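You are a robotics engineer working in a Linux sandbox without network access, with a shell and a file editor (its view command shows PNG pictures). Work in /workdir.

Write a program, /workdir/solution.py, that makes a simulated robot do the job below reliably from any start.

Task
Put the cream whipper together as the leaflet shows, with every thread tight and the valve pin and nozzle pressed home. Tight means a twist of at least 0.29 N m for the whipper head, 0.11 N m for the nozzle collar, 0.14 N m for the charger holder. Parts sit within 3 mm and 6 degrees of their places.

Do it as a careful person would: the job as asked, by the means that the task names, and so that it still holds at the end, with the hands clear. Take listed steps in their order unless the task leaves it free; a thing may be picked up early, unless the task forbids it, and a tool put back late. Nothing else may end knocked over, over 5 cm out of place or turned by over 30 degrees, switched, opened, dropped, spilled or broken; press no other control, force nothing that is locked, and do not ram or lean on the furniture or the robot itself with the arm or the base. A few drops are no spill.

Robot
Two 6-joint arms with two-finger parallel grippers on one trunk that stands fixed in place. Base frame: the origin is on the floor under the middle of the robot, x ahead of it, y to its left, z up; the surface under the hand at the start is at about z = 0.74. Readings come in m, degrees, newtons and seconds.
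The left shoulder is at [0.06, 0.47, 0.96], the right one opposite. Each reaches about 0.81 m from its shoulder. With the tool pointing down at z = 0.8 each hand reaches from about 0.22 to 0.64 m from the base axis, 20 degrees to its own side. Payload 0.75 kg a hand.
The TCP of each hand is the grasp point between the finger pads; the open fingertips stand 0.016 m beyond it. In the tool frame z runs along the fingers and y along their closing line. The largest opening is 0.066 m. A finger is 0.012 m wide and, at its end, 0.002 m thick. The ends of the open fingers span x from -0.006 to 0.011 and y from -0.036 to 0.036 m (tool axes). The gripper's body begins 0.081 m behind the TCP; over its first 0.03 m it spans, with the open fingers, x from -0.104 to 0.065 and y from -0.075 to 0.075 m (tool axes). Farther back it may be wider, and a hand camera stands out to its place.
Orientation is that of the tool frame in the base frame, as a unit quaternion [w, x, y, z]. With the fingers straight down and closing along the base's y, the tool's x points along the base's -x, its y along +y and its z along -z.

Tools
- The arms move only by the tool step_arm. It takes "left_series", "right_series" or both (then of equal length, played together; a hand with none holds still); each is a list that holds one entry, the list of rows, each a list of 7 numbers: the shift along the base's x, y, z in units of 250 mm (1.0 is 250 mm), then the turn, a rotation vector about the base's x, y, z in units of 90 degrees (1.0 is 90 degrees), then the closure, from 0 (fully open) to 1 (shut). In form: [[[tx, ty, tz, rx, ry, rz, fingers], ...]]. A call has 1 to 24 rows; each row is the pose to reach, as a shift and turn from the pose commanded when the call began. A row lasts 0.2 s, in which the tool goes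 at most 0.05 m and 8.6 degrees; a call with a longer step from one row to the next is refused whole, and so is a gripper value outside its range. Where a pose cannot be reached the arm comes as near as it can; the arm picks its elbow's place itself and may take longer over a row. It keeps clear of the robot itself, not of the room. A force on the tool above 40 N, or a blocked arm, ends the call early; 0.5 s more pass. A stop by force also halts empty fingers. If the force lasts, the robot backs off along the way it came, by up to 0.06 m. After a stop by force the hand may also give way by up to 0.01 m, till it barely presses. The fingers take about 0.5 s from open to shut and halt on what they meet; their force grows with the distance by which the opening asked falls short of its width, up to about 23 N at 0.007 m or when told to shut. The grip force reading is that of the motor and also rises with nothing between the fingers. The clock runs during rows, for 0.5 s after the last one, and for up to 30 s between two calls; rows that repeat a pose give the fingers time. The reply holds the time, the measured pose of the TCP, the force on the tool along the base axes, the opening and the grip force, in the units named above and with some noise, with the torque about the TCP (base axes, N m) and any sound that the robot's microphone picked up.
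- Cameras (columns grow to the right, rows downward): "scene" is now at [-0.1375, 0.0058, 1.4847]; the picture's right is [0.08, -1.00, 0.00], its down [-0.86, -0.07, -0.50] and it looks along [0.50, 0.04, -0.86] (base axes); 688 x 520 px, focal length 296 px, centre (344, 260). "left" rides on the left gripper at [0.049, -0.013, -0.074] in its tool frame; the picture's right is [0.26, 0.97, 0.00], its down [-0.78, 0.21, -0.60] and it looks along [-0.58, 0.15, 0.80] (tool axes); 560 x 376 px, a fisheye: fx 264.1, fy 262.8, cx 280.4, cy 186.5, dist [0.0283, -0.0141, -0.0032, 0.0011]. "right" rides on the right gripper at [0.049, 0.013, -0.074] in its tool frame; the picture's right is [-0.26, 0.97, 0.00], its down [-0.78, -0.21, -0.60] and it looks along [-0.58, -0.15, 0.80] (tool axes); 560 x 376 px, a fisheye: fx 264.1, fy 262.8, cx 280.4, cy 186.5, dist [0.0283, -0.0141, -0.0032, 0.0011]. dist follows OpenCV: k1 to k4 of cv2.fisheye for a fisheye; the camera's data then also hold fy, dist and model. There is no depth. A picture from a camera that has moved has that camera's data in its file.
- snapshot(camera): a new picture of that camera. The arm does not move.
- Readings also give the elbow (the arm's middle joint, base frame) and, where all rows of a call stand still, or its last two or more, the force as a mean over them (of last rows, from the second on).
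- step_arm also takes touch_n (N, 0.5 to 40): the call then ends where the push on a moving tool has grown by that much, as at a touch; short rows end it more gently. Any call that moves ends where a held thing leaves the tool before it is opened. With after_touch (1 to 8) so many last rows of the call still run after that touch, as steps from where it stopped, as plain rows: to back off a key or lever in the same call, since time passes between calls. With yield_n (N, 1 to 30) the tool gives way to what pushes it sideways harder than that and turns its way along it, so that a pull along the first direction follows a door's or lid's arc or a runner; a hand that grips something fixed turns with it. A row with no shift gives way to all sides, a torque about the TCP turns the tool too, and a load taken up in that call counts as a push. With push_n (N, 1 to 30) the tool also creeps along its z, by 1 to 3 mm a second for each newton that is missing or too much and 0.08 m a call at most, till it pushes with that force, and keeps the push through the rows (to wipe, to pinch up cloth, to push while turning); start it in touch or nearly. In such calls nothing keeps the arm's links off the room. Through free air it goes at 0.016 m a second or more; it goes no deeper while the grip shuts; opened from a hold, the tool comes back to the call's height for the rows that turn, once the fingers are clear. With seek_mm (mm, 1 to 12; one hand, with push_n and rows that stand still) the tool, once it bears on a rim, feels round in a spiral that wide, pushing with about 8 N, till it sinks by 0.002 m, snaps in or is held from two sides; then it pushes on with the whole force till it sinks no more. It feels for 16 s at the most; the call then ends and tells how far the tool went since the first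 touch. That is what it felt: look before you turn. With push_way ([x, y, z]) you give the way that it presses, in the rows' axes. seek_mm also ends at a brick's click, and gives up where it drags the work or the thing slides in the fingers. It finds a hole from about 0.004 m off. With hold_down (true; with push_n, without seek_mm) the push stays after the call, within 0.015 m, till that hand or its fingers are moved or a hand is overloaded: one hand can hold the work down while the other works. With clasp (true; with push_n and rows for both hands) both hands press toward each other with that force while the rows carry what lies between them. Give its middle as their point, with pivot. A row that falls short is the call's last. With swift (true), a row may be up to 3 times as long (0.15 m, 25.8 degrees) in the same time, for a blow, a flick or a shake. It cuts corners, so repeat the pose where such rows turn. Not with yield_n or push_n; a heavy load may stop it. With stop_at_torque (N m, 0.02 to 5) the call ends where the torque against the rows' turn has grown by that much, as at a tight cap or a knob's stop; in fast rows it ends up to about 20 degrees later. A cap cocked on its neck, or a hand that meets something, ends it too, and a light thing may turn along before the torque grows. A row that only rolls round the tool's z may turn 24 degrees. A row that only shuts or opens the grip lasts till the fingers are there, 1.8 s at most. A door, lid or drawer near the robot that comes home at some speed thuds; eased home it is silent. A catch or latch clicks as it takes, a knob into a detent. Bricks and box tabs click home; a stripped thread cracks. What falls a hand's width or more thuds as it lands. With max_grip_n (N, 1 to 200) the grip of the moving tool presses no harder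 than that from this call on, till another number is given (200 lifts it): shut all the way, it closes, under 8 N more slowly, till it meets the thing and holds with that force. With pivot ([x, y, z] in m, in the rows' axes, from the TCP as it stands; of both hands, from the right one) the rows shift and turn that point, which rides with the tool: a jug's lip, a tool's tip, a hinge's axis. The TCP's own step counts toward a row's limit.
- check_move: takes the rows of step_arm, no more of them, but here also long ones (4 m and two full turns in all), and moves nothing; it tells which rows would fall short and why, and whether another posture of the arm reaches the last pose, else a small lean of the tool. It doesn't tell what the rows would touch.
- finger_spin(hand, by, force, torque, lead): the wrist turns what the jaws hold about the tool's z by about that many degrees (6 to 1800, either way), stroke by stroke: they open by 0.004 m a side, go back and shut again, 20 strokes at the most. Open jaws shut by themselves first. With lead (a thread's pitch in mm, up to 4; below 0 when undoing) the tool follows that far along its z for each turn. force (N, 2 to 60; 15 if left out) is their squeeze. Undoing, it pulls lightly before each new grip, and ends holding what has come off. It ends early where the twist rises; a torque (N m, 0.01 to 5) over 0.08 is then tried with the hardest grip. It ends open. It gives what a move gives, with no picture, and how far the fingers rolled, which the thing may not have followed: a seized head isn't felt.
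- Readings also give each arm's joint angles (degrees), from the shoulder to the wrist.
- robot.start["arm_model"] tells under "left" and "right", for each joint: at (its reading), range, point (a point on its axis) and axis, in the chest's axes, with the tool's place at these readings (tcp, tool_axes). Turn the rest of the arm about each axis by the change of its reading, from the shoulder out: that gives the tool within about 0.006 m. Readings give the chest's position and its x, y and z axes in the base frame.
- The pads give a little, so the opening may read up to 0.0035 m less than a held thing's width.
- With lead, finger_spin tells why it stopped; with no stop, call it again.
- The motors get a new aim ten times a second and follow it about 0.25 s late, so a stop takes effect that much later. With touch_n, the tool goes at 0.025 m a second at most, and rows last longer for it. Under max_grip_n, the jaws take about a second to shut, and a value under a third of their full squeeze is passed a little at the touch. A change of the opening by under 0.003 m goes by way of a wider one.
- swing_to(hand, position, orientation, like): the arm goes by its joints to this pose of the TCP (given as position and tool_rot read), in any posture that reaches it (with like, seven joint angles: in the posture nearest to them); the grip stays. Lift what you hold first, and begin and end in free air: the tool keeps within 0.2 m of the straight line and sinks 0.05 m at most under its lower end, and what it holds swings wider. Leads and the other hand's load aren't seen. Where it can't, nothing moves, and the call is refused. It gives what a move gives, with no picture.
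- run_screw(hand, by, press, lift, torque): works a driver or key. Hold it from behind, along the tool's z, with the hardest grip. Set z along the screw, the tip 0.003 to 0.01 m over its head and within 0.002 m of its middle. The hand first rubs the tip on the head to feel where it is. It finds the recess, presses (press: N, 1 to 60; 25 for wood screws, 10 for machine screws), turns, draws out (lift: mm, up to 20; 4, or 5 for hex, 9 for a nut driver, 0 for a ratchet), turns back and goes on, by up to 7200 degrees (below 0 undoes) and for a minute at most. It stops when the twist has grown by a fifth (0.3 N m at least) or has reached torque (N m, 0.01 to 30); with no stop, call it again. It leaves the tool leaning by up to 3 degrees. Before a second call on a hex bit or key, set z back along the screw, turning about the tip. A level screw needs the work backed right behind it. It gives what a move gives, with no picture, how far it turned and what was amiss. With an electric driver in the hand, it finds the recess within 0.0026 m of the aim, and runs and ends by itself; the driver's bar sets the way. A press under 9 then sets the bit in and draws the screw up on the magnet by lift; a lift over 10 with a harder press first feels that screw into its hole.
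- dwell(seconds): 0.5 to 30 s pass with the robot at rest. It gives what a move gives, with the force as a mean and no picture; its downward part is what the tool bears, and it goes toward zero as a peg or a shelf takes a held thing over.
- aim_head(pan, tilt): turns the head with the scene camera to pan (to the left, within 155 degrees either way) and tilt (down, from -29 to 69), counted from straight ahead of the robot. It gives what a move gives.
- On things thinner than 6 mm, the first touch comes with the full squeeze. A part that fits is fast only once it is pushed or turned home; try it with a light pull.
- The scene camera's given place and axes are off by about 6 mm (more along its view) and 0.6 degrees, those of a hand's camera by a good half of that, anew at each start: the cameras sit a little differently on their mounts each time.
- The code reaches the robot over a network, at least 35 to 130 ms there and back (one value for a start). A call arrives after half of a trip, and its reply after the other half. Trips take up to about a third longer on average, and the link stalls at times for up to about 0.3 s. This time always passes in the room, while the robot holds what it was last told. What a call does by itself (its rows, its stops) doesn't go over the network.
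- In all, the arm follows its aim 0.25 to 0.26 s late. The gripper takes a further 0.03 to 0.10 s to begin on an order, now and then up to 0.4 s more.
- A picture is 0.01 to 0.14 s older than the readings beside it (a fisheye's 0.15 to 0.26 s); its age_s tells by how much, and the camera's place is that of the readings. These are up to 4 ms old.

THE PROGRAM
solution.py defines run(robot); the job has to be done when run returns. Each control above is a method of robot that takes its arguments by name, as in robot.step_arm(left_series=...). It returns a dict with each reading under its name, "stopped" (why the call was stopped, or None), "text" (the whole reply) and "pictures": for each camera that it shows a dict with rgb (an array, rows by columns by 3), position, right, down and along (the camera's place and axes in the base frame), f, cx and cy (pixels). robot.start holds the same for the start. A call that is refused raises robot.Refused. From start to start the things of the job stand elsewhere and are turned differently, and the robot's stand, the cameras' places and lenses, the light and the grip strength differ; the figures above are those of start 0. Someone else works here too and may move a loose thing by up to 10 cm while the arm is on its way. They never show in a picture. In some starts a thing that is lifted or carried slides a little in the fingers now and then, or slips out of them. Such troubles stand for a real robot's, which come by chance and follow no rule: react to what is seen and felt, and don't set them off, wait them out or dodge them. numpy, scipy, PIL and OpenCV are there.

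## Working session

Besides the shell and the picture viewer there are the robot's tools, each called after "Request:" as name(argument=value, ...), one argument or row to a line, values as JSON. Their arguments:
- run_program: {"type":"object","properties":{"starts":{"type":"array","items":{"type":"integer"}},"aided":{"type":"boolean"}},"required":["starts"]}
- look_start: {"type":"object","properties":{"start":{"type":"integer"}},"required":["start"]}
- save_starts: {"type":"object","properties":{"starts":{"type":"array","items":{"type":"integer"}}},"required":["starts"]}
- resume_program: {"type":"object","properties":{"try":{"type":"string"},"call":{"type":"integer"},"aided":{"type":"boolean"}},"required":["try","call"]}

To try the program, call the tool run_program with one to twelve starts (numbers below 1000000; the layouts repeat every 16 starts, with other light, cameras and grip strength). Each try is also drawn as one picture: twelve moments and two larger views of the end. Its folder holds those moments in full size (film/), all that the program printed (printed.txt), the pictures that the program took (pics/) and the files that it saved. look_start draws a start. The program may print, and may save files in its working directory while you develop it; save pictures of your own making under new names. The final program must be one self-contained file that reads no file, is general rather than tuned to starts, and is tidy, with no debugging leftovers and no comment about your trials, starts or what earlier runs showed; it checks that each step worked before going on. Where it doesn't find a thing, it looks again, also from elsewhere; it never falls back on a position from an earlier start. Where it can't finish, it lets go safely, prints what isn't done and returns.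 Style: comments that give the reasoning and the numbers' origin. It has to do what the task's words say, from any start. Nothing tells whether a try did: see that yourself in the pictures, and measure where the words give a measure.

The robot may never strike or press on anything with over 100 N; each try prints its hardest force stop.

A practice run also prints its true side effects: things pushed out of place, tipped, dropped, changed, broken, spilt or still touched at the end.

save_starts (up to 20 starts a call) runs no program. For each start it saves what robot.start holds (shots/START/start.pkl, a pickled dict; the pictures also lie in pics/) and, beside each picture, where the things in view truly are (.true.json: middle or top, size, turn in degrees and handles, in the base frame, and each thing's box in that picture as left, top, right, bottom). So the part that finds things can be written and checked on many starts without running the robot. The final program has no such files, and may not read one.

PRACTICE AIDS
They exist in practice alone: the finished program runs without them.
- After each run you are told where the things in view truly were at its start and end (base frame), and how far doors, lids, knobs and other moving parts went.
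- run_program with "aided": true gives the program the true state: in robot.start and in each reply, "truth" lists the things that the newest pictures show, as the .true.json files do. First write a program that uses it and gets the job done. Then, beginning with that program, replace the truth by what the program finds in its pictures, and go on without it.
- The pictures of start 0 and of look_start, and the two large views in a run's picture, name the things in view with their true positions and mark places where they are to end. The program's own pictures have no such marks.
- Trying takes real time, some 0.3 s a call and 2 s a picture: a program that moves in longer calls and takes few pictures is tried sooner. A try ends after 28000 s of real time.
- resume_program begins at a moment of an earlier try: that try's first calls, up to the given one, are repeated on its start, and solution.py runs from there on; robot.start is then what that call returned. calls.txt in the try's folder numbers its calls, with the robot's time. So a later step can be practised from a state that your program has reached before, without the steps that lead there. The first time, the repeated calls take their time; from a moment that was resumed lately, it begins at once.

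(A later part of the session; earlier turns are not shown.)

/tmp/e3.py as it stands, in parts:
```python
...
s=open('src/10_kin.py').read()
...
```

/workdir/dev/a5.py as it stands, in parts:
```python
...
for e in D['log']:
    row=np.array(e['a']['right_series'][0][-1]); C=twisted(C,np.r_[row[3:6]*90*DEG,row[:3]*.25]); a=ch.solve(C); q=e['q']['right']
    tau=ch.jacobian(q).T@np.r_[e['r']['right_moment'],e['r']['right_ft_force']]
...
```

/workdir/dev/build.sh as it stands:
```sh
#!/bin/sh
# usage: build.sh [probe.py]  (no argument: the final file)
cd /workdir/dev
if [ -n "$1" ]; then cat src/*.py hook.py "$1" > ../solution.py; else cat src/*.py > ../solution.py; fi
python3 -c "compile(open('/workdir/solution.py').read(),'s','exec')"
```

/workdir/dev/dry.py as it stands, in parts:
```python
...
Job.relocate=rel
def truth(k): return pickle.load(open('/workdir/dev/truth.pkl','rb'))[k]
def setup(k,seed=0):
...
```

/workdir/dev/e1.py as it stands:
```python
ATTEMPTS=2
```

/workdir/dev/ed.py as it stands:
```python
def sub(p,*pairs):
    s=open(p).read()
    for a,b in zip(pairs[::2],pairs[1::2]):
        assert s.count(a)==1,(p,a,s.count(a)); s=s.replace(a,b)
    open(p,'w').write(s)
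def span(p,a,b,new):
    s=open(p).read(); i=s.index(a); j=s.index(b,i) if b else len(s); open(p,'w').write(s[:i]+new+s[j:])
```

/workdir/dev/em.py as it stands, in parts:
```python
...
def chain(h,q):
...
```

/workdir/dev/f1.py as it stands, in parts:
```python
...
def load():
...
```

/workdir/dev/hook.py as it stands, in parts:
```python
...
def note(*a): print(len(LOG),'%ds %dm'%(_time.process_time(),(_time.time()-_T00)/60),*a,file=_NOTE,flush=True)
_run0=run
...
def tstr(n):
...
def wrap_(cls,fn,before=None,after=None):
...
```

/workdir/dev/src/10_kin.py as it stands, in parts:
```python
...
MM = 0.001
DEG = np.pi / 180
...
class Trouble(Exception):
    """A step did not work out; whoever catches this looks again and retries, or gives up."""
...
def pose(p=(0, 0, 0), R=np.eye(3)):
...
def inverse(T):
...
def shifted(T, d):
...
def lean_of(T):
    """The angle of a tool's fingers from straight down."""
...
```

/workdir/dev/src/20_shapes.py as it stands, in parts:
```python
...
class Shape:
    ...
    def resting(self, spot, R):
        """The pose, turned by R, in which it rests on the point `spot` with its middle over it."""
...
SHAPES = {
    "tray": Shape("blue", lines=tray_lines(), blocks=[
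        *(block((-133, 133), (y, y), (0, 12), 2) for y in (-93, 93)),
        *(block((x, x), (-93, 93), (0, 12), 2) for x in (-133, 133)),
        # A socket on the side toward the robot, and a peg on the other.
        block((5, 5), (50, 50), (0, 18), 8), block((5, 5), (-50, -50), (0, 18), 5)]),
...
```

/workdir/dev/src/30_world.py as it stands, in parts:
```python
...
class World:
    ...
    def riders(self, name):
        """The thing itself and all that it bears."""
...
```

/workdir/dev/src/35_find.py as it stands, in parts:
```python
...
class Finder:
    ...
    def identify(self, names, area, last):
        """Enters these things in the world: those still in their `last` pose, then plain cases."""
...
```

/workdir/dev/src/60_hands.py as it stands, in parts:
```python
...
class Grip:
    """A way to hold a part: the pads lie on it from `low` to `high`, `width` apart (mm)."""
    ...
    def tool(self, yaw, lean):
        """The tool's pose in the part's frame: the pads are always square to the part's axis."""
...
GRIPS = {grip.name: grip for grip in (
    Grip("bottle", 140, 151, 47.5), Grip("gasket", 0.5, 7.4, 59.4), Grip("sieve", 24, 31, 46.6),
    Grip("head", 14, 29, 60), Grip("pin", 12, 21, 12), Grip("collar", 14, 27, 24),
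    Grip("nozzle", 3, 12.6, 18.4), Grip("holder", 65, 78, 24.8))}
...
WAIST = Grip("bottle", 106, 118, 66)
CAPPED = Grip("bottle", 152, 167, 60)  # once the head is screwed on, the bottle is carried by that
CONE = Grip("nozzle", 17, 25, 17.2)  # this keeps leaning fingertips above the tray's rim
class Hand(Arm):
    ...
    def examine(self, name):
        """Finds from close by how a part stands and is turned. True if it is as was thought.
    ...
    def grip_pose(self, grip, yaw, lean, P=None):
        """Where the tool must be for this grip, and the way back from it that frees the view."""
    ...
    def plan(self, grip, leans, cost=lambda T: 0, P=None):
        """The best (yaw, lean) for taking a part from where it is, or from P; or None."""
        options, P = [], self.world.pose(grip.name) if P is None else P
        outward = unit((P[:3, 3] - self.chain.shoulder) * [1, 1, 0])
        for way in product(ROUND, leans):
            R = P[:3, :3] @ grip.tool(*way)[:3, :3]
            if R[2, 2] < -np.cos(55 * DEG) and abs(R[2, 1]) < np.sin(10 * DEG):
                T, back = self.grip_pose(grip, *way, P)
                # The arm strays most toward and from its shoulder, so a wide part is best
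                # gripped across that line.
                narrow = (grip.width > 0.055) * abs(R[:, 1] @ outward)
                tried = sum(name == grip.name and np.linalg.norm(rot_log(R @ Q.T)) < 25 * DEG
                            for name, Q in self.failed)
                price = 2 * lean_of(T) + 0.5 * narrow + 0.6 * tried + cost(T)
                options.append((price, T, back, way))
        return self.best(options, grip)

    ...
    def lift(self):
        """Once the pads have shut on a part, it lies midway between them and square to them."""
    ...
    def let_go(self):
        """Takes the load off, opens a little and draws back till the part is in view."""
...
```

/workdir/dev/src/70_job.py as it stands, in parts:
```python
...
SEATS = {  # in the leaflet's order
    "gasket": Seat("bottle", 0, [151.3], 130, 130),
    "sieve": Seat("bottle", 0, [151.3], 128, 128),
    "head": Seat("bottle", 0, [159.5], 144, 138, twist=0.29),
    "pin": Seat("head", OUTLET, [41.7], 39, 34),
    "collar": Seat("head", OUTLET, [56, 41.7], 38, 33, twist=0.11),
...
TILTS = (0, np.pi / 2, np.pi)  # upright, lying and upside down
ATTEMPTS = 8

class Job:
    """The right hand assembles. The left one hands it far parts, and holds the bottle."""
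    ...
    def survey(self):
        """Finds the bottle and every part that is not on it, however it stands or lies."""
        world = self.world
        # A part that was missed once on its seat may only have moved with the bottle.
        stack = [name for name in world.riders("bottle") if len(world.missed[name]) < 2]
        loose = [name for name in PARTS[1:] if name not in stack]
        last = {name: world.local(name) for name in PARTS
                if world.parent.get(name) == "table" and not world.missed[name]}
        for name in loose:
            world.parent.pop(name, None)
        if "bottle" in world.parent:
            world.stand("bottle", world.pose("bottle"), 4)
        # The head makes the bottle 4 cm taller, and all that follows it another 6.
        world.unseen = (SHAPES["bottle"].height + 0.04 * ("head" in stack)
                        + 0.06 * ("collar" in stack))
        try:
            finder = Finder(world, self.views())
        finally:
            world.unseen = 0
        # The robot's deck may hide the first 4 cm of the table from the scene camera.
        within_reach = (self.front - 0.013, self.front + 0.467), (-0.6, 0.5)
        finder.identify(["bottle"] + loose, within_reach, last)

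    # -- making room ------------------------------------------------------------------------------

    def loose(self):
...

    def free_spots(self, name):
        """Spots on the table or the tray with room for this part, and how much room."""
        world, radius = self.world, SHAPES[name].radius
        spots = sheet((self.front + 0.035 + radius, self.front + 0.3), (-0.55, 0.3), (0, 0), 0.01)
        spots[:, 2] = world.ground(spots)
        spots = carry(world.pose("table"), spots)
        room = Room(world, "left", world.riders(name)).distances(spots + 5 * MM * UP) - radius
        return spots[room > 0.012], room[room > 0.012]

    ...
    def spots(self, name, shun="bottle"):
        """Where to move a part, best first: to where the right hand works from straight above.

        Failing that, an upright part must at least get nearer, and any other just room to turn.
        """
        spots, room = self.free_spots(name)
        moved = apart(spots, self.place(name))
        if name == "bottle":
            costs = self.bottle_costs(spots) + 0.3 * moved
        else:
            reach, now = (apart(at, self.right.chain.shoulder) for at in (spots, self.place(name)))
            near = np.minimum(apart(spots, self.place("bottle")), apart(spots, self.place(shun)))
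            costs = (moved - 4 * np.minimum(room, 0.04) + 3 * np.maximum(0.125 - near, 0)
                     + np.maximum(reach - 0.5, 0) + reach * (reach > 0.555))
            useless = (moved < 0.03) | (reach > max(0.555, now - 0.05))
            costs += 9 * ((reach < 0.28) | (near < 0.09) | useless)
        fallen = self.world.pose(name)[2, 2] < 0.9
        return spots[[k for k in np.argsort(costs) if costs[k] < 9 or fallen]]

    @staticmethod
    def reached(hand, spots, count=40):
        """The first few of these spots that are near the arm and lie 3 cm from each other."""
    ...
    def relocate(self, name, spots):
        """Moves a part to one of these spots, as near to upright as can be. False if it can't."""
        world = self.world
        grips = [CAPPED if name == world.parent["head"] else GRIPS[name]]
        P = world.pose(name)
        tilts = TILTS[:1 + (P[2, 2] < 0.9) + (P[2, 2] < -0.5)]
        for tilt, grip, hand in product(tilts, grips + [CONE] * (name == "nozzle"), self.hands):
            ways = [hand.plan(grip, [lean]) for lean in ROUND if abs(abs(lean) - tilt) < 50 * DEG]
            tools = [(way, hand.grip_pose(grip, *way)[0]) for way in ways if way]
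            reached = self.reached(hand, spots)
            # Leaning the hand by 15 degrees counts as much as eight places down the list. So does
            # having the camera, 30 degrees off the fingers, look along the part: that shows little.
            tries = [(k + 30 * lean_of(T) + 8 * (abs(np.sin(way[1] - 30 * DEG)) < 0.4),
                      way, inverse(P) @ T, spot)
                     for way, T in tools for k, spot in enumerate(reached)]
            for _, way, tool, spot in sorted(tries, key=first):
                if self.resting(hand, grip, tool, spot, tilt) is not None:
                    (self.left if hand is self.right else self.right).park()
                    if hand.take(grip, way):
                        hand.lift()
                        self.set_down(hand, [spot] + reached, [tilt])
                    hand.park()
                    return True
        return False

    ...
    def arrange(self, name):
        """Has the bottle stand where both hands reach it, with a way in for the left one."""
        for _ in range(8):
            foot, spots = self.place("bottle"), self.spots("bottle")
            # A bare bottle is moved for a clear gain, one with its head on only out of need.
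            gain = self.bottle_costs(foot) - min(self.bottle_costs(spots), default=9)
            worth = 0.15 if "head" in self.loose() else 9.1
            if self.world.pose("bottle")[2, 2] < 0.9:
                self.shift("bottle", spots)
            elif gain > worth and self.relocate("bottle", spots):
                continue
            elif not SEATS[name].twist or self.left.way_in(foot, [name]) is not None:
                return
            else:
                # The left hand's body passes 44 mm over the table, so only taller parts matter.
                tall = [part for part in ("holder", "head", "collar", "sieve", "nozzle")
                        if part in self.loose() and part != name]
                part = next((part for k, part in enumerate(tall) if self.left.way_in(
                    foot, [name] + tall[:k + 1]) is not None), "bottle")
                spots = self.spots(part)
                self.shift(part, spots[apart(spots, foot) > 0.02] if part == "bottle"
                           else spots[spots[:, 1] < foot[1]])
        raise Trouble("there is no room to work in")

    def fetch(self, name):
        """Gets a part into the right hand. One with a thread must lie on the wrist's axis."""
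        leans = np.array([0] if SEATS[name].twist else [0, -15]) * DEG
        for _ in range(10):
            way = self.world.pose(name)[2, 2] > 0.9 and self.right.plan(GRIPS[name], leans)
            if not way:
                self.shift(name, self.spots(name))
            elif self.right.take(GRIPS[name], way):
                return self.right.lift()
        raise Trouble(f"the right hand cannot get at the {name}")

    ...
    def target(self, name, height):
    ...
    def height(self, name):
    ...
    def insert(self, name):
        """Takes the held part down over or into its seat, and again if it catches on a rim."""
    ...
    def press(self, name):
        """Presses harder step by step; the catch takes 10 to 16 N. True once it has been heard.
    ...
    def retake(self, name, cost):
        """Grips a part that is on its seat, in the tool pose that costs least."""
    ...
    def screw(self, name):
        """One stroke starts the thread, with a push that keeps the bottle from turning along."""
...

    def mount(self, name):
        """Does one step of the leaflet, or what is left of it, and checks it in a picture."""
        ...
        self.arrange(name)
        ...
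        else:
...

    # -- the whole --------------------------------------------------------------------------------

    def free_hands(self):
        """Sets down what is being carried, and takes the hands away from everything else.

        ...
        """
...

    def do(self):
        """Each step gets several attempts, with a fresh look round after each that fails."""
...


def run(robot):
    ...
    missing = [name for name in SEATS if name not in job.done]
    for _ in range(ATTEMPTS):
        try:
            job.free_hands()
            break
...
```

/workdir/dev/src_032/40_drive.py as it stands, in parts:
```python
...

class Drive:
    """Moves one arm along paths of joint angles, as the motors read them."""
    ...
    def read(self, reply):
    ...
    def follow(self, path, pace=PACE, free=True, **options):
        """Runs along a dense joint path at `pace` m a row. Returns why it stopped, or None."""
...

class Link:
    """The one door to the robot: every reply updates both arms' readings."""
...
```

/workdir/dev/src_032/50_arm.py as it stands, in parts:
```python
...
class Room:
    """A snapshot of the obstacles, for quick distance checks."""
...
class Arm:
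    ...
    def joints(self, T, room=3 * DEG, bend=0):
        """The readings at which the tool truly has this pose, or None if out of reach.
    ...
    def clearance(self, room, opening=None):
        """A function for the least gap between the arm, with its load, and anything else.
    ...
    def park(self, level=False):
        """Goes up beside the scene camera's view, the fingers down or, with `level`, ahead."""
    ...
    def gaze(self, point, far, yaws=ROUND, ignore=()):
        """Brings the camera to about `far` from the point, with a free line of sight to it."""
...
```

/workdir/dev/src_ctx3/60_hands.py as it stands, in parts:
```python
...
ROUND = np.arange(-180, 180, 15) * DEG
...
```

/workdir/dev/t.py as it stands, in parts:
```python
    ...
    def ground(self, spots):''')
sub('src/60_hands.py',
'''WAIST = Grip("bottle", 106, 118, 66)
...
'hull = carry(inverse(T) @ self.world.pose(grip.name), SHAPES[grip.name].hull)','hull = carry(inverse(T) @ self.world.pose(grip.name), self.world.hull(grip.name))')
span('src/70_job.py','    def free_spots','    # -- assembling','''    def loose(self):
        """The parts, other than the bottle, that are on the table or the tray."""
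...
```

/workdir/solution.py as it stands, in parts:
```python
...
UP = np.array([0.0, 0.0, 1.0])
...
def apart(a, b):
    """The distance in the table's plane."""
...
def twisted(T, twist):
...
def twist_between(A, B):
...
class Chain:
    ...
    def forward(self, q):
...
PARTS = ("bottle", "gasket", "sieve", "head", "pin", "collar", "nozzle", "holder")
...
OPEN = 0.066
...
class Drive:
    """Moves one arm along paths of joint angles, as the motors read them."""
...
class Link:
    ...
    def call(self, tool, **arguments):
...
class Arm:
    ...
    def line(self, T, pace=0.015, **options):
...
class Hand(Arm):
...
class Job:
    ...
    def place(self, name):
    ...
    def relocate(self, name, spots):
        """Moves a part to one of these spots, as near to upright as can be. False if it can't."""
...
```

```bash
cd /workdir/dev; export OMP_NUM_THREADS=1 OPENBLAS_NUM_THREADS=1; cat > /tmp/ed6.py <<'E'
from ed import *
sub('src/60_hands.py','''CAPPED = Grip(''','''BELLY = Grip("bottle", 76, 88, 66)  # lying, it would swivel in a grip far from its middle
CAPPED = Grip(''',
'''        for way in product(ROUND, leans):
            R = P[:3, :3] @ grip.tool(*way)[:3, :3]
            if R[2, 2] < -np.cos(55 * DEG) and abs(R[2, 1]) < np.sin(10 * DEG):
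''','''        # Only round a wide part can one finger be much lower than the other and clear the table.
        slant = (35 if grip.width > 0.04 else 10) * DEG
        for way in product(ROUND, leans):
            R = P[:3, :3] @ grip.tool(*way)[:3, :3]
            if R[2, 2] < -np.cos(55 * DEG) and abs(R[2, 1]) < np.sin(slant):
''','''price = 2 * lean_of(T) + 0.5 * narrow''','''price = 2 * lean_of(T) + abs(R[2, 1]) + 0.5 * narrow''')
sub('src/70_job.py','ATTEMPTS = 8','ATTEMPTS = 12',
'''        finder.identify(["bottle"] + loose, within_reach, last)
''','''        finder.identify(["bottle"] + loose, within_reach, last)
        if self.fallen("bottle") and "head" not in self.done:
            self.done.clear()  # the gasket and the sieve only lie on it, so they are checked anew
''',
'''    def free_spots(self, name):''','''    def fallen(self, name):
        return bool(self.world.pose(name)[2, 2] < 0.9)

    def free_spots(self, name):''',
'''        fallen = self.world.pose(name)[2, 2] < 0.9
        return spots[[k for k in np.argsort(costs) if costs[k] < 9 or fallen]]
''','''        if self.fallen(name):  # set down on its side it may roll, so it keeps away from the edge
            return spots[np.argsort(costs + 2 * np.maximum(self.front + 0.12 - spots[:, 0], 0))]
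        return spots[[k for k in np.argsort(costs) if costs[k] < 9]]
''',
'''        grips = [CAPPED if name == world.parent["head"] else GRIPS[name]]
        P = world.pose(name)
        tilts = TILTS[:1 + (P[2, 2] < 0.9) + (P[2, 2] < -0.5)]
        for tilt, grip, hand in product(tilts, grips + [CONE] * (name == "nozzle"), self.hands):
''','''        grips = [GRIPS[name]] + [CONE] * (name == "nozzle")
        if name == world.parent["head"]:
            grips = [CAPPED]
        elif name == "bottle" and self.fallen(name):
            grips = [BELLY]
        P = world.pose(name)
        tilts = TILTS[:1 + self.fallen(name) + (P[2, 2] < -0.5)]
        for tilt, grip, hand in product(tilts, grips, self.hands):
''',
'''            if self.world.pose("bottle")[2, 2] < 0.9:
''','''            if self.fallen("bottle"):
''',
'''way = self.world.pose(name)[2, 2] > 0.9 and''','''way = not self.fallen(name) and''')
span('src/70_job.py','    def do(self):','    for _ in range(ATTEMPTS):\n        try:\n            job.free','''    def missing(self):
        return [name for name in SEATS if name not in self.done]

    def do(self):
        """Each step gets several attempts, with a fresh look round after each that fails."""
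        failures, fresh = [], False
        while self.missing() and failures.count(self.missing()[0]) < ATTEMPTS:
            name = self.missing()[0]
            try:
                if fresh:
                    self.mount(name)
                    self.done.append(name)
                else:
                    if failures:
                        self.free_hands()
                    self.survey()
                    fresh = True
            except Trouble as why:
                print(f"{name}: {why}")
                failures, fresh = failures + [name], False


def run(robot):
    job = Job(robot)
    job.do()
    missing = job.missing()
''')
E
PYTHONPATH=. python3 /tmp/ed6.py
cat > /tmp/r1.py <<'E'
__name__='x'; exec(open('/workdir/dev/dry.py').read())
for k in (0,5):
    J,rng=setup(k,1); J.left.park(); J.right.park()
    for n in SEATS:
        J.mount(n)
        try: J.right.park(); J.mount(n); print(k,n,'retake ok')
        except Trouble as e: print(k,n,e)
E
(timeout 280 python3 dry2.py bottle 0 32 > /tmp/o1 2>&1; python3 /tmp/r1.py > /tmp/o3 2>&1 ) & timeout 280 python3 dry2.py head 0 32 > /tmp/o2 2>&1; wait; cat /tmp/o1; echo; cat /tmp/o2 /tmp/o3
```

```text
0 [480. -64.] ax [-0.7 -0.7  0. ] front 0.25 ok h40/14 botL h96/10 bot 2s
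1 [ 282. -228.] ax [0.3 1.  0. ] front 0.23 ok h93/22 bot 1s
2 [ 409. -344.] ax [0.7 0.7 0. ] front 0.27 ok h130/33 bot 2s
3 [ 328. -141.] ax [-1.   0.3  0. ] front 0.22 ok h25/1 botL h90/8 bot 1s
4 [ 463. -240.] ax [0.5 0.9 0. ] front 0.22 ok h27/19 botL h89/7 bot 1s
5 [ 448. -189.] ax [-0.7  0.7  0. ] front 0.25 ok h124/21 bot 2s
6 [ 334. -165.] ax [-1.   0.3  0. ] front 0.26 ok h25/2 botL h89/8 bot 1s
7 [ 303. -158.] ax [-1.  -0.3  0. ] front 0.25 ok h25/3 botL h89/8 bot 1s
8 [ 314. -148.] ax [-0.7  0.7  0. ] front 0.26 ok h25/4 botL h89/7 bot 1s
9 [ 437. -166.] ax [ 0.9 -0.5  0. ] front 0.24 ok h243/40 bot 2s
10 [388. -87.] ax [ 1.  -0.3  0. ] front 0.25 ok h89/11 bot 0s
11 [ 410. -131.] ax [0.7 0.7 0. ] front 0.27 ok h26/5 botL h89/7 bot 1s
12 [ 415. -203.] ax [-0.5  0.9  0. ] front 0.24 ok h203/48 bot 1s
13 [ 383. -150.] ax [-1.  -0.3  0. ] front 0.25 ok h88/9 bot 0s
14 [334. -92.] ax [-0.3 -1.   0. ] front 0.23 ok h40/14 botL h88/11 bot 1s
15 [ 471. -264.] ax [0.9 0.5 0. ] front 0.22 ok h25/15 botL h88/7 bot 1s
16 [ 527. -177.] ax [ 0.5 -0.9  0. ] front 0.25 ok h88/16 bot 0s
17 [ 276. -102.] ax [-1. -0.  0.] front 0.23 ok h25/9 botL h87/8 bot 1s
18 [ 525. -319.] ax [ 0.7 -0.7  0. ] front 0.27 FAIL the right arm cannot go straight there h145/45 1s
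19 [ 284. -309.] ax [-0.9  0.5  0. ] front 0.22 ok h34/17 botL h89/7 bot 2s
20 [ 429. -196.] ax [-1.   0.3  0. ] front 0.22 ok h197/37 bot 1s
21 [ 446. -194.] ax [-0.7  0.7  0. ] front 0.25 ok h125/22 bot 2s
22 [ 404. -179.] ax [-1.   0.3  0. ] front 0.26 ok h90/9 bot 0s
23 [ 411. -235.] ax [1.  0.3 0. ] front 0.25 ok h25/9 botL h89/7 bot 1s
24 [ 436. -277.] ax [-0.3 -1.   0. ] front 0.26 ok h89/17 bot 0s
25 [343. -15.] ax [ 0.9 -0.5  0. ] front 0.24 ok h96/26 bot 0s
26 [ 498. -179.] ax [1.  0.3 0. ] front 0.25 ok h26/9 botL h95/16 bot 1s
27 [ 447. -173.] ax [-0.7 -0.7  0. ] front 0.27 ok h25/5 botL h87/18 bot 2s
28 [367. -85.] ax [-0.5 -0.9  0. ] front 0.24 ok h25/4 botL h92/25 bot 1s
29 [ 338. -135.] ax [-0.9  0.5  0. ] front 0.25 ok h91/23 bot 1s
30 [414. -22.] ax [-1. -0.  0.] front 0.23 ok h130/30 bot 1s
31 [ 469. -175.] ax [-0.9 -0.5  0. ] front 0.22 ok h26/9 botL h84/7 bot 1s

0 [405. -42.] ax [ 0. -1.  0.] front 0.25 ok h258/58 heaL h40/4 hea 6s
1 [ 344. -201.] ax [0.3 1.  0. ] front 0.23 ok h43/8 heaL h40/6 hea 1s
2 [ 399. -202.] ax [0.7 0.7 0. ] front 0.27 FAIL the right hand cannot get at the head h45/21 heaL h25/2 heaL h25/2 heaL h26/4 heaL h25/1 heaL h25/2 heaL h25/2 heaL h25/1 heaL h25/2 heaL h25/2 heaL 9s
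3 [ 501. -140.] ax [-1.   0.3  0. ] front 0.22 ok h137/34 hea 1s
4 [ 269. -202.] ax [ 0.   0.1 -1. ] front 0.22 ok h26/8 bot h43/21 heaL h186/43 hea 6s
5 [ 382. -172.] ax [-0.7  0.7  0. ] front 0.25 ok h25/4 heaL h25/5 heaL h100/29 hea 5s
6 [ 483. -176.] ax [-1.   0.3  0. ] front 0.26 ok h25/4 heaL h31/9 hea 1s
7 [ 314. -363.] ax [-1.  -0.3  0. ] front 0.25 ok h25/5 heaL h39/11 hea 2s
8 [ 357. -314.] ax [-0.7  0.7  0. ] front 0.26 ok h40/7 heaL h40/8 hea 2s
9 [473. -35.] ax [-0.5  0.9  0. ] front 0.24 ok h189/47 heaL h37/17 hea 3s
10 [360. -45.] ax [-1.   0.3  0. ] front 0.25 FAIL the right hand cannot get at the head h26/3 heaL h39/4 heaL h26/0 heaL h25/1 heaL h25/1 heaL h25/3 heaL h25/0 heaL h25/0 heaL h25/2 heaL h25/3 heaL 11s
11 [ 403. -249.] ax [ 0.1  0.  -1. ] front 0.27 ok h47/16 heaL h25/4 heaL h39/8 hea 3s
12 [ 375. -228.] ax [ 0.4 -0.2 -0.9] front 0.24 ok h251/50 heaL h138/36 hea 4s
13 [ 442. -232.] ax [-1.  -0.3  0. ] front 0.25 ok h25/2 heaL h138/41 hea 2s
14 [ 407. -398.] ax [-0.3 -1.   0. ] front 0.23 ok h40/7 hea 1s
15 [ 537. -109.] ax [ 0.1 -0.  -1. ] front 0.22 ok h214/44 heaL h39/4 hea 4s
16 [ 483. -230.] ax [0.5 0.9 0. ] front 0.25 ok h37/10 heaL h34/9 hea 2s
17 [ 421. -147.] ax [-1. -0.  0.] front 0.23 ok h36/12 heaL h39/4 hea 1s
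18 [438. -45.] ax [0. 1. 0.] front 0.27 ok h74/21 hea 4s
19 [ 266. -387.] ax [-0.9  0.5  0. ] front 0.22 FAIL the right hand cannot get at the head h26/7 heaL h25/0 heaL h25/0 heaL h25/1 heaL h25/4 heaL h25/0 heaL h25/0 heaL h25/0 heaL h25/0 heaL h25/4 heaL 11s
20 [509. -61.] ax [-1.   0.3  0. ] front 0.22 ok h37/27 heaL h39/4 hea 2s
21 [ 332. -197.] ax [-0.7  0.7  0. ] front 0.25 ok h25/5 heaL h26/5 heaL h25/4 heaL h74/22 hea 5s
22 [433.  -6.] ax [-0.2  0.4 -0.9] front 0.26 ok h53/8 heaL h34/7 hea 2s
23 [ 454. -164.] ax [1.  0.3 0. ] front 0.25 ok h26/3 heaL h33/31 hea 3s
24 [ 450. -319.] ax [ 0.9 -0.5  0. ] front 0.26 ok h40/7 hea 1s
25 [467.  43.] ax [ 0.9 -0.5  0. ] front 0.24 ok h260/63 heaL h36/19 hea 4s
26 [336.  15.] ax [-0.  -0.1 -1. ] front 0.25 ok h164/45 heaL h40/4 hea 6s
27 [ 530. -362.] ax [ 0.3 -1.   0. ] front 0.27 ok h39/4 hea 1s
28 [363.  27.] ax [ 0.5 -0.9  0. ] front 0.24 ok h25/5 heaL h325/78 hea 4s
29 [340.  90.] ax [-0.9  0.5  0. ] front 0.25 ok h145/44 heaL h32/9 hea 2s
30 [ 474. -164.] ax [-1.  -0.3  0. ] front 0.23 ok h25/2 heaL h25/1 heaL h25/1 heaL h25/2 heaL h25/0 heaL h104/25 hea 7s
31 [ 308. -340.] ax [-0.9 -0.5  0. ] front 0.22 ok h25/5 heaL h40/5 hea 2s
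0 gasket the right hand cannot get at the gasket
0 sieve the right hand cannot get at the sieve
0 head retake ok
0 pin retake ok
0 collar retake ok
0 nozzle retake ok
0 holder retake ok
5 gasket the right hand cannot get at the gasket
5 sieve the right hand cannot get at the sieve
5 head retake ok
5 pin retake ok
5 collar retake ok
5 nozzle retake ok
5 holder retake ok
```

```bash
cd /workdir/dev; export OMP_NUM_THREADS=1 OPENBLAS_NUM_THREADS=1; cat > /tmp/d3.py <<'E'
import sys
sys.argv=['','head',sys.argv[1],str(int(sys.argv[1])+1)]
exec(open('/workdir/dev/dry2.py').read())
P=W.pose('head'); print(P.round(2)); g=GRIPS['head']
for hand in J.hands:
  for lean in (-45,45):
    way=hand.plan(g,[lean*DEG]); print(hand.hand,lean,way and np.array(way)/DEG)
    for yaw in ROUND:
        R=P[:3,:3]@g.tool(yaw,lean*DEG)[:3,:3]
        if R[2,2]<-np.cos(55*DEG) and hand is J.right:
            T,back=hand.grip_pose(g,yaw,lean*DEG); qs=[hand.joints(shifted(T,s),8*DEG) for s in (0,back)]
            print('   ',round(yaw/DEG),'slant %.0f'%(np.arcsin(R[2,1])/DEG),[q is not None for q in qs], qs[0] is not None and round(1000*hand.clearance(Room(W,hand.hand,gripped='head'),g.width)(qs[0]),1))
    if way:
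        T=hand.grip_pose(g,*way)[0]; print('  rest',[J.resting(hand,g,inverse(P)@T,s,0) is not None for s in J.reached(hand,J.spots('head'))[:10]])
E
python3 /tmp/d3.py 2 > /tmp/o1 & python3 /tmp/d3.py 19; wait; cat /tmp/o1
```

```text
19 [ 266. -387.] ax [-0.9  0.5  0. ] front 0.22 FAIL the right hand cannot get at the head h26/7 heaL h25/0 heaL h25/0 heaL h25/1 heaL h25/4 heaL h25/0 heaL h25/0 heaL h25/0 heaL h25/0 heaL h25/4 heaL 12s
[[ 0.    0.97 -0.26  0.4 ]
 [-0.    0.26  0.97 -0.42]
 [ 1.   -0.    0.    0.77]
 [ 0.    0.    0.    1.  ]]
right -45 None
    -180 slant 0 [True, True] 0.0
    -165 slant 15 [True, True] 0.0
    -150 slant 30 [True, True] 0.0
    150 slant -30 [True, True] 6.9
    165 slant -15 [True, True] 0.0
right 45 None
    -30 slant 30 [True, False] 3.8
    -15 slant 15 [False, True] False
    0 slant -0 [True, True] 0.0
    15 slant -15 [True, True] 0.0
    30 slant -30 [True, True] 0.0
left -45 None
left 45 None
2 [ 399. -202.] ax [0.7 0.7 0. ] front 0.27 FAIL the right hand cannot get at the head h45/21 heaL h25/2 heaL h25/2 heaL h26/4 heaL h25/1 heaL h25/2 heaL h25/2 heaL h25/1 heaL h25/2 heaL h25/2 heaL 11s
[[ 0.61 -0.61 -0.5   0.5 ]
 [-0.35  0.35 -0.87 -0.22]
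 [ 0.71  0.71  0.    0.77]
 [ 0.    0.    0.    1.  ]]
right -45 None
    -165 slant -30 [True, True] 0.0
    -150 slant -15 [True, True] 0.0
    -135 slant -0 [False, True] False
    -120 slant 15 [False, False] False
    -105 slant 30 [False, False] False
right 45 None
    15 slant 30 [True, True] 0.0
    30 slant 15 [True, True] 0.0
    45 slant 0 [False, True] False
    60 slant -15 [False, False] False
    75 slant -30 [False, False] False
left -45 None
left 45 None
```

```bash
cd /workdir/dev; export OMP_NUM_THREADS=1 OPENBLAS_NUM_THREADS=1; cat > /tmp/ed7.py <<'E'
from ed import *
sub('src/60_hands.py','''            R = P[:3, :3] @ grip.tool(*way)[:3, :3]
            if R[2, 2] < -np.cos(55 * DEG) and''','''            R = P[:3, :3] @ grip.tool(*way)[:3, :3]
            # Fingers from the head's top must keep 45 degrees from its lever. Any others keep
            # 30, so that a head which is set down on its side can be taken from its top next.
            nearest = (40 if abs(way[1]) < 50 * DEG else 25) * DEG
            if SHAPES[grip.name].bulges and abs(np.sin(way[0])) < np.sin(nearest):
                continue
            if R[2, 2] < -np.cos(55 * DEG) and''')
span('src/70_job.py','    def mount(self, name):','    # -- the whole','''    def is_home(self, name, felt):
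        """One picture tells a height to about 2.5 mm; a tight thread or a catch says more."""
        self.right.examine(name)
        return abs(self.height(name) - SEATS[name].home) < (4 if felt else 2.5) * MM

    def mount(self, name):
        """Does one step of the leaflet, or what is left of it, and checks it in a picture."""
        world, hand, seat = self.world, self.right, SEATS[name]
        self.arrange(name)
        if world.parent[name] != seat.base:
            self.link.heard = ""
            self.fetch(name)
            self.insert(name)
        elif seat.home < seat.rest:
            self.retake(name, self.wound)
        else:  # it only has to lie there, so a look may do
            hand.gaze(self.target(name, seat.rims[0])[:3, 3], 0.15, ignore=world.riders("bottle"))
            if self.is_home(name, False):
                return
            self.retake(name, self.wound)
            hand.lift()
            self.insert(name)
        if seat.twist:
            self.screw(name)
        felt = seat.twist or (seat.home < seat.rest and self.press(name))
        hand.let_go()
        if not self.is_home(name, felt):
            raise Trouble(f"the {name} is not home")

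''')
E
PYTHONPATH=. python3 /tmp/ed7.py
(timeout 280 python3 dry2.py head 32 64 > /tmp/o1 2>&1; python3 /tmp/r1.py > /tmp/o3 2>&1 ) & timeout 280 python3 dry2.py head 0 32 > /tmp/o2 2>&1; wait; cat /tmp/o2 /tmp/o1 /tmp/o3
```

```text
0 [405. -42.] ax [ 0. -1.  0.] front 0.25 ok h258/58 heaL h40/4 hea 4s
1 [ 344. -201.] ax [0.3 1.  0. ] front 0.23 ok h43/8 heaL h40/6 hea 2s
2 [ 399. -202.] ax [0.7 0.7 0. ] front 0.27 ok h40/9 heaL h40/4 hea 2s
3 [ 501. -140.] ax [-1.   0.3  0. ] front 0.22 ok h137/34 hea 2s
4 [ 269. -202.] ax [ 0.   0.1 -1. ] front 0.22 ok h26/8 bot h43/21 heaL h186/43 hea 10s
5 [ 382. -172.] ax [-0.7  0.7  0. ] front 0.25 ok h25/4 heaL h35/15 hea 3s
6 [ 483. -176.] ax [-1.   0.3  0. ] front 0.26 ok h25/4 heaL h31/9 hea 2s
7 [ 314. -363.] ax [-1.  -0.3  0. ] front 0.25 ok h42/9 heaL h39/11 hea 3s
8 [ 357. -314.] ax [-0.7  0.7  0. ] front 0.26 ok h40/7 heaL h40/8 hea 3s
9 [473. -35.] ax [-0.5  0.9  0. ] front 0.24 ok h189/47 heaL h37/17 hea 3s
10 [360. -45.] ax [-1.   0.3  0. ] front 0.25 ok h29/6 heaL h40/5 hea 2s
11 [ 403. -249.] ax [ 0.1  0.  -1. ] front 0.27 ok h48/13 heaL h40/5 hea 3s
12 [ 375. -228.] ax [ 0.4 -0.2 -0.9] front 0.24 ok h251/50 heaL h138/36 hea 4s
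13 [ 442. -232.] ax [-1.  -0.3  0. ] front 0.25 ok h25/3 heaL h40/6 hea 1s
14 [ 407. -398.] ax [-0.3 -1.   0. ] front 0.23 ok h39/7 hea 1s
15 [ 537. -109.] ax [ 0.1 -0.  -1. ] front 0.22 ok h214/44 heaL h39/4 hea 4s
16 [ 483. -230.] ax [0.5 0.9 0. ] front 0.25 ok h37/10 heaL h34/9 hea 1s
17 [ 421. -147.] ax [-1. -0.  0.] front 0.23 ok h36/12 heaL h39/4 hea 2s
18 [438. -45.] ax [0. 1. 0.] front 0.27 ok h74/21 hea 4s
19 [ 266. -387.] ax [-0.9  0.5  0. ] front 0.22 ok h41/10 heaL h39/6 hea 1s
20 [509. -61.] ax [-1.   0.3  0. ] front 0.22 FAIL neither hand can move the head h25/5 hol h25/3 hol 2s
21 [ 332. -197.] ax [-0.7  0.7  0. ] front 0.25 ok h25/5 heaL h37/8 hea 1s
22 [433.  -6.] ax [-0.2  0.4 -0.9] front 0.26 ok h53/8 heaL h34/7 hea 2s
23 [ 454. -164.] ax [1.  0.3 0. ] front 0.25 ok h26/3 heaL h33/31 hea 3s
24 [ 450. -319.] ax [ 0.9 -0.5  0. ] front 0.26 ok h40/7 hea 1s
25 [467.  43.] ax [ 0.9 -0.5  0. ] front 0.24 ok h40/10 heaL h41/24 hea 4s
26 [336.  15.] ax [-0.  -0.1 -1. ] front 0.25 ok h164/45 heaL h40/4 hea 6s
27 [ 530. -362.] ax [ 0.3 -1.   0. ] front 0.27 ok h25/1 heaL h41/8 hea 2s
28 [363.  27.] ax [ 0.5 -0.9  0. ] front 0.24 ok h25/5 heaL h325/78 hea 6s
29 [340.  90.] ax [-0.9  0.5  0. ] front 0.25 ok h145/44 heaL h32/9 hea 4s
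30 [ 474. -164.] ax [-1.  -0.3  0. ] front 0.23 ok h25/2 heaL h103/29 hea 4s
31 [ 308. -340.] ax [-0.9 -0.5  0. ] front 0.22 ok h25/5 heaL h130/23 hea 4s
32 [ 533. -212.] ax [ 0.5  0.  -0.9] front 0.25 ok h87/18 heaL h40/4 hea 5s
33 [299. -63.] ax [0.9 0.5 0. ] front 0.23 ok h44/23 hea 1s
34 [461.  12.] ax [ 0.  -0.1 -1. ] front 0.27 ok h153/36 heaL h194/58 hea 7s
35 [ 506. -296.] ax [0.9 0.5 0. ] front 0.22 ok h25/5 heaL h40/7 hea 2s
36 [ 534. -373.] ax [ 0.   0.5 -0.9] front 0.22 ok h65/12 heaL h40/7 hea 5s
37 [ 401. -184.] ax [-0.1  0.  -1. ] front 0.25 ok h124/34 heaL h40/8 hea 3s
38 [390. -63.] ax [-0.9 -0.5  0. ] front 0.26 ok h36/29 heaL h39/9 hea 9s
39 [ 408. -309.] ax [0.3 1.  0. ] front 0.25 ok h62/12 hea 3s
40 [ 454. -279.] ax [-0.5  0.9  0. ] front 0.26 ok h25/4 heaL h35/15 hea 2s
41 [ 475. -239.] ax [0.9 0.5 0. ] front 0.24 ok h40/7 heaL h36/17 hea 2s
42 [ 306. -173.] ax [-1. -0.  0.] front 0.25 ok h37/13 heaL h42/19 hea 2s
43 [428. -93.] ax [-0.3  1.   0. ] front 0.27 ok h35/9 heaL h195/39 hea 5s
44 [395.  19.] ax [ 0.5 -0.9  0. ] front 0.24 ok h25/4 heaL h324/80 hea 4s
45 [ 313. -190.] ax [ 0.1 -0.  -1. ] front 0.25 ok h53/13 heaL h38/11 hea 2s
46 [369. -27.] ax [-0.5  0.9  0. ] front 0.23 ok h40/6 heaL h119/32 hea 3s
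47 [ 443. -280.] ax [0. 1. 0.] front 0.22 ok h40/5 heaL h40/5 hea 2s
48 [ 516. -260.] ax [-0.9 -0.5  0. ] front 0.25 ok h25/1 heaL h39/4 hea 1s
49 [ 416. -134.] ax [1.  0.3 0. ] front 0.23 ok h36/11 heaL h40/7 hea 1s
50 [ 522. -205.] ax [-0.2  0.4 -0.9] front 0.27 ok h65/18 heaL h78/26 hea 6s
51 [ 392. -301.] ax [0.7 0.7 0. ] front 0.22 ok h25/4 heaL h40/5 hea 1s
52 [390. -67.] ax [1. 0. 0.] front 0.22 ok h44/5 heaL h40/5 hea 2s
53 [ 489. -111.] ax [-0.9  0.5  0. ] front 0.25 ok h25/3 heaL h59/9 hea 3s
54 [ 381. -221.] ax [0.9 0.5 0. ] front 0.26 ok h25/2 heaL h39/4 hea 2s
55 [ 416. -209.] ax [ 0.4  0.2 -0.9] front 0.25 ok h47/7 heaL h25/5 hea 2s
56 [ 468. -308.] ax [1.  0.3 0. ] front 0.26 ok h25/2 heaL h40/5 hea 2s
57 [ 440. -224.] ax [1.  0.3 0. ] front 0.24 ok h40/7 heaL h40/4 hea 2s
58 [ 461. -261.] ax [-0.   0.1 -1. ] front 0.25 ok h47/6 heaL h29/13 hea 2s
59 [ 333. -301.] ax [-1.  -0.3  0. ] front 0.27 ok h28/17 heaL h40/7 hea 2s
60 [ 325. -329.] ax [-1.   0.3  0. ] front 0.24 ok h25/5 heaL h138/42 hea 3s
61 [ 454. -275.] ax [-0.2  0.4 -0.9] front 0.25 ok h74/17 heaL h75/21 hea 5s
62 [ 372. -255.] ax [ 0.5 -0.9  0. ] front 0.23 ok h40/6 hea 1s
63 [ 405. -315.] ax [-1. -0.  0.] front 0.22 ok h25/4 heaL h39/7 hea 2s
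0 gasket retake ok
0 sieve retake ok
0 head retake ok
0 pin retake ok
0 collar retake ok
0 nozzle retake ok
0 holder retake ok
5 gasket retake ok
5 sieve retake ok
5 head retake ok
5 pin retake ok
5 collar retake ok
5 nozzle retake ok
5 holder retake ok
```

```bash
cd /workdir/dev; export OMP_NUM_THREADS=1 OPENBLAS_NUM_THREADS=1; python3 - <<'E'
import pickle
T=pickle.load(open('truth.pkl','rb'))
L=[T[k]['bottle']['centre'][:2]+T[k]['head']['centre'][:2] for k in range(16)]
open('e1.py','w').write('''

# ---- practice only: parts are dropped on purpose
LAY=np.array(%r)
class Enough(BaseException): pass
ARM={}
_follow0=Drive.follow
def _follow(s,path,*a,**k):
    f=ARM.pop('now',None)
    if f is None: return _follow0(s,path,*a,**k)
    _p=s.play
    def play(aims,**o):
        del s.play
        n=max(2,min(21,int(f*(len(aims)-2)))); aims=(list(aims)+[aims[-1]]*3)[:n+2]
        now=s.chain.forward(s.aim); tw=[twist_between(now,s.chain.forward(x)) for x in aims]
        rows=[np.r_[t[3:]/.25,t[:3]/(90*DEG),s.closure*(i<n-1)].tolist() for i,t in enumerate(tw)]
        s.link.call('step_arm',**{s.hand+'_series':[rows]}); s.aim=aims[-1]; s.closure=0.; s.play([s.aim]*3); s.grip(0); note('DROPPED at',f)
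        return 'practice drop'
    s.play=play
    return _follow0(s,path,*a,**k)
Drive.follow=_follow
_bring0=Hand.bring
def _bring(s,P,rise,**o):
    n=s.held.name; q=ARM.get(n)
    if q and not o.get('low')==(n!='bottle') and not ARM.get('fell '+n): ARM['now']=q.pop(0)
    return _bring0(s,P,rise,**o)
Hand.bring=_bring
def _after(J,r):
    for n in PARTS:
        if J.fallen(n): ARM['fell '+n]=True
wrap_(Job,'survey',after=_after)
def _end(J,r,n):
    if n==ARM.get('end'):
        J.right.let_go(); raise Enough()
wrap_(Job,'insert',after=_end)
def topple(J,name,heading):
    def put(s,P):
        _bring0(s,P,.02,margin=.018,low=True); T=s.pose()
        for h in heading+np.array([0,30,-30,60,-60,90,-90]):
            G=twisted(T,np.r_[np.cross(UP,[np.cos(h*DEG),np.sin(h*DEG),0])*33*DEG,0,0,-.01*(name=='bottle')])
            if s.joints(G) is not None: s.line(G); break
        s.drive.grip(OPEN); s.drive.play([s.drive.aim]*6); s.drive.grip(0); note('TOPPLED',name,h)
        raise Trouble('practice topple')
    p0=Hand.put_down; Hand.put_down=put
    try:
        sp=J.spots(name); J.relocate(name,sp[sp[:,0]>J.front+.1]) or J.relocate(name,sp)
    finally: Hand.put_down=p0
_mount0=Job.mount
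def _mount(J,n):
    q=ARM.get('before '+n)
    while q:
        what,name,h=q[0]
        if what=='topple':
            q.pop(0)
            if not ARM.get('fell '+name): topple(J,name,h)
        elif what=='move':
            q.pop(0); J.relocate(name,J.spots(name)[apart(J.spots(name),J.place(name))>.08])
        else:
            J.fetch(name); note('FETCHED',tstr(name)); q.pop(0); J.free_hands()
    if ARM.get('stop')==n: raise Enough()
    return _mount0(J,n)
Job.mount=_mount
LIMIT=55*60
def main(robot):
    T={t['name']:t['centre'][:2] for t in robot.start['truth']}
    k=int(np.linalg.norm(LAY-np.r_[T['whipper bottle'],T['whipper head']],axis=1).argmin()); note('layout',k)
    ARM.update(SCEN[k])
    try: _run0(robot)
    except Enough: print('RECOVERED'); note('RECOVERED')
SCEN={3:{'head':[.4,.6,.8],'end':'head'},4:{'head':[.55,.7,.9],'end':'head'},5:{'head':[.7,.85,.5],'end':'head'},6:{'head':[.8,.6,.9],'end':'head'},7:{'head':[.92,.75,.6],'end':'head'},
 8:{'bottle':[.5],'before gasket':[('move','bottle',0),('topple','bottle',-40)],'end':'gasket'},
 9:{'bottle':[.7],'before gasket':[('move','bottle',0),('topple','bottle',-90)],'end':'gasket'},
 10:{'bottle':[.4],'before gasket':[('move','bottle',0),('topple','bottle',0)],'end':'gasket'},
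 11:{'before head':[('topple','bottle',-60)],'stop':'head'},12:{'before head':[('topple','bottle',-20)],'stop':'head'},
 13:{'before gasket':[('topple','holder',20),('topple','collar',-50),('fetch','holder',0),('fetch','collar',0)],'stop':'gasket'},
 14:{'sieve':[.8,.6,.9],'before gasket':[('topple','nozzle',20),('fetch','nozzle',0)],'end':'sieve'}}
''' % L)
E
sed -i 's/topple(J,name,heading):/topple(J,name,heading):/' e1.py; ./build.sh e1.py; rm -rf src_033; cp -r src src_033; (timeout 200 python3 dry.py plain 1 0 1 2 3 4 5 6 7 > /tmp/o1 2>&1 & timeout 200 python3 dry.py plain 1 8 9 10 11 12 13 14 15 > /tmp/o2 2>&1; wait); cut -c1-150 /tmp/o1 /tmp/o2; cat fake.py | head -40; python3 -m pyflakes ../solution.py 2>&1 | head
```

```text
0  ok | h26/7 bot h81/56 gas [ 0.4  -0.15] h40/42 sie h36/32 hea h25/2 pinL h29/4 pin h39/12 col h40/38 hol | 13s deck 17
1  ok | h165/45 gas [ 0.34 -0.13] h39/22 sie h39/16 hea h44/53 col h26/12 hol | 12s deck 10
2  ok | h39/24 bot h44/19 gas [ 0.34 -0.15] h42/22 sie h25/6 col | 8s deck 22
3  ok | [ 0.31 -0.19] h42/16 sie h43/22 pin h44/45 col h53/16 noz h52/16 hol | 7s deck 2
4  ok | h33/18 bot h41/14 gas h40/20 gas [ 0.35 -0.18] h42/41 col h40/29 noz | 6s deck 14
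5  ok | h25/13 bot h42/16 gas [ 0.32 -0.06] h54/29 sie h62/23 hea h25/3 col h32/14 noz h39/20 noz h44/27 hol h43/34 hol | 13s deck 39
6  ok | h40/35 gas [ 0.34 -0.12] h40/42 sie h61/16 col h40/27 noz h43/41 hol | 10s deck 27
7  ok | h25/5 bot h76/35 gas [ 0.32 -0.19] h41/26 col h43/30 hol | 8s deck 22
8  ok | h25/3 bot h44/17 gas h40/11 gas h79/29 gas [ 0.33 -0.19] h44/28 sie h185/40 hea h25/8 hol | 9s deck 40
9  ok | h25/3 bot h42/19 gas [ 0.42 -0.14] h45/49 sie h25/7 hea h39/18 hea h42/37 pin | 10s deck 10
10  ok | h42/50 gas [ 0.43 -0.15] h48/35 sie h41/34 hea h40/32 pin h58/21 col h40/35 noz h26/20 hol | 12s deck 33
11  ok | h31/14 bot h78/35 gas h39/18 gas [ 0.34 -0.18] h40/21 hol h39/25 hea h41/29 pinL h107/29 pin h25/28 noz | 15s deck 26
12  ok | h25/6 bot h84/20 gas [ 0.37 -0.14] h43/23 hea | 10s deck 10
13  ok | h50/53 gas [ 0.33 -0.08] h48/34 sie h42/17 hea h136/42 hea h37/27 pin h25/8 noz h48/30 hol | 12s deck 12
14  ok | h58/26 bot h76/40 gas [ 0.29 -0.2 ] h39/37 sie h43/21 hea h39/13 col h37/39 hol | 9s deck 12
15  ok | h26/6 bot h43/15 gas h145/33 gas [ 0.37 -0.17] h40/22 sie h75/24 sie h67/22 hea h40/13 col h44/46 hol | 15s deck 9
# first survey of a run, with the logged replies played back
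exec(open('/workdir/dev/dbg.py').read())
D=load('/workdir/runs/'+sys.argv[1]); L=D['log']
class Fake:
    Refused=KeyError; start=D['start']; k=0
    def __getattr__(s,tool):
        def f(**a):
            if tool=='step_arm':
                h='left' if 'left_series' in a else 'right'
                while L[s.k]['tool']=='step_arm' and h+'_series' in L[s.k]['a']: s.k+=1
                return [e['r'] for e in L[:s.k] if 'left_position' in e['r']][-1] if s.k else dict(s.start,stopped=None,text='')
            while L[s.k]['tool']!=tool: s.k+=1
            s.k+=1; return L[s.k-1]['r']
        return f
J=Job(Fake()); J.survey()
for n in J.world.things(): print(n,(J.world.pose(n)[:3,3]*1000).round(),np.array(D['truth'][n]['centre'])*1000)
python3.13: No module named pyflakes
```

```bash
mkdir -p /tmp/dr && cd /tmp/dr; export OMP_NUM_THREADS=1 OPENBLAS_NUM_THREADS=1; cat > /tmp/dr/t.py <<'E'
__name__='x'; exec(open('/workdir/dev/dry.py').read())
def wrap_(*a,**k): pass
note=print; tstr=lambda n:n
exec(open('/workdir/dev/e1.py').read())
for k,name,h in ((8,'bottle',-40),(9,'bottle',-90),(10,'bottle',0),(11,'bottle',-60),(12,'bottle',-20),(13,'holder',20),(13,'collar',-50),(14,'nozzle',20)):
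    J,rng=setup(k,1); J.left.park(); J.right.park()
    try: topple(J,name,h); print('no topple')
    except Trouble as e: print(k,e,J.world.pose(name)[:3,2:].T.round(2).tolist())
J,rng=setup(3,1); d=J.right.drive
J.link.call=lambda t,**a:(print([r[-1] for r in a['right_series'][0]]),dict(text='',stopped=None))[1]
exec(open('/workdir/dev/src/40_drive.py').read().replace('class Drive','class D2').replace('class Link','class L2')); _follow0=D2.follow
d.closure=1.; ARM['now']=.5; print(d.follow(np.linspace(d.q,d.q+.5,20)))
E
python3 t.py
```

```text
Traceback (most recent call last):
  File "/workdir/dev/src/40_drive.py", line 148, in call
    reply = getattr(self.robot, tool)(**arguments)
            ~~~~~~~^^^^^^^^^^^^^^^^^^
AttributeError: 'types.SimpleNamespace' object has no attribute 'step_arm'

During handling of the above exception, another exception occurred:

Traceback (most recent call last):
  File "/tmp/dr/t.py", line 7, in <module>
    try: topple(J,name,h); print('no topple')
         ~~~~~~^^^^^^^^^^
  File "<string>", line 46, in topple
  File "<string>", line 28, in rel
  File "/workdir/dev/src/70_job.py", line 214, in relocate
    self.set_down(hand, [spot] + reached, [tilt])
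    ~~~~~~~~~~~~~^^^^^^^^^^^^^^^^^^^^^^^^^^^^^^^^
  File "/workdir/dev/src/70_job.py", line 187, in set_down
    return hand.put_down(P)
           ~~~~~~~~~~~~~^^^
  File "<string>", line 42, in put
  File "/workdir/dev/src/40_drive.py", line 64, in play
    reply = self.link.call("step_arm", **{self.hand + "_series": [rows]}, **options)
  File "/workdir/dev/src/40_drive.py", line 149, in call
    except self.robot.Refused as why:
           ^^^^^^^^^^^^^^^^^^
AttributeError: 'types.SimpleNamespace' object has no attribute 'Refused'
```

```bash
cd /tmp/dr; export OMP_NUM_THREADS=1 OPENBLAS_NUM_THREADS=1; sed -i 's/^note=print;/Drive.play=lambda *a,**k:None; note=print;/' t.py; python3 t.py
```

```text
TOPPLED bottle -40
8 practice topple [[0.42, -0.35, 0.84], [0.3, -0.12, 0.78]]
TOPPLED bottle -90
9 practice topple [[-0.0, -0.54, 0.84], [0.42, -0.05, 0.78]]
TOPPLED bottle 0
10 practice topple [[0.54, 0.0, 0.84], [0.33, -0.14, 0.78]]
TOPPLED bottle -60
11 practice topple [[0.27, -0.47, 0.84], [0.33, -0.1, 0.78]]
TOPPLED bottle -20
12 practice topple [[0.51, -0.19, 0.84], [0.29, -0.11, 0.78]]
TOPPLED holder 20
13 practice topple [[0.51, 0.19, 0.84], [0.31, 0.03, 0.78]]
TOPPLED collar -50
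13 practice topple [[0.35, -0.42, 0.84], [0.41, -0.14, 0.76]]
TOPPLED nozzle 20
14 practice topple [[0.51, 0.19, 0.84], [0.33, -0.12, 0.76]]
[1.0, 1.0, 1.0, 1.0, 1.0, 1.0, 1.0, 0.0, 0.0, 0.0]
DROPPED at 0.5
practice drop
```

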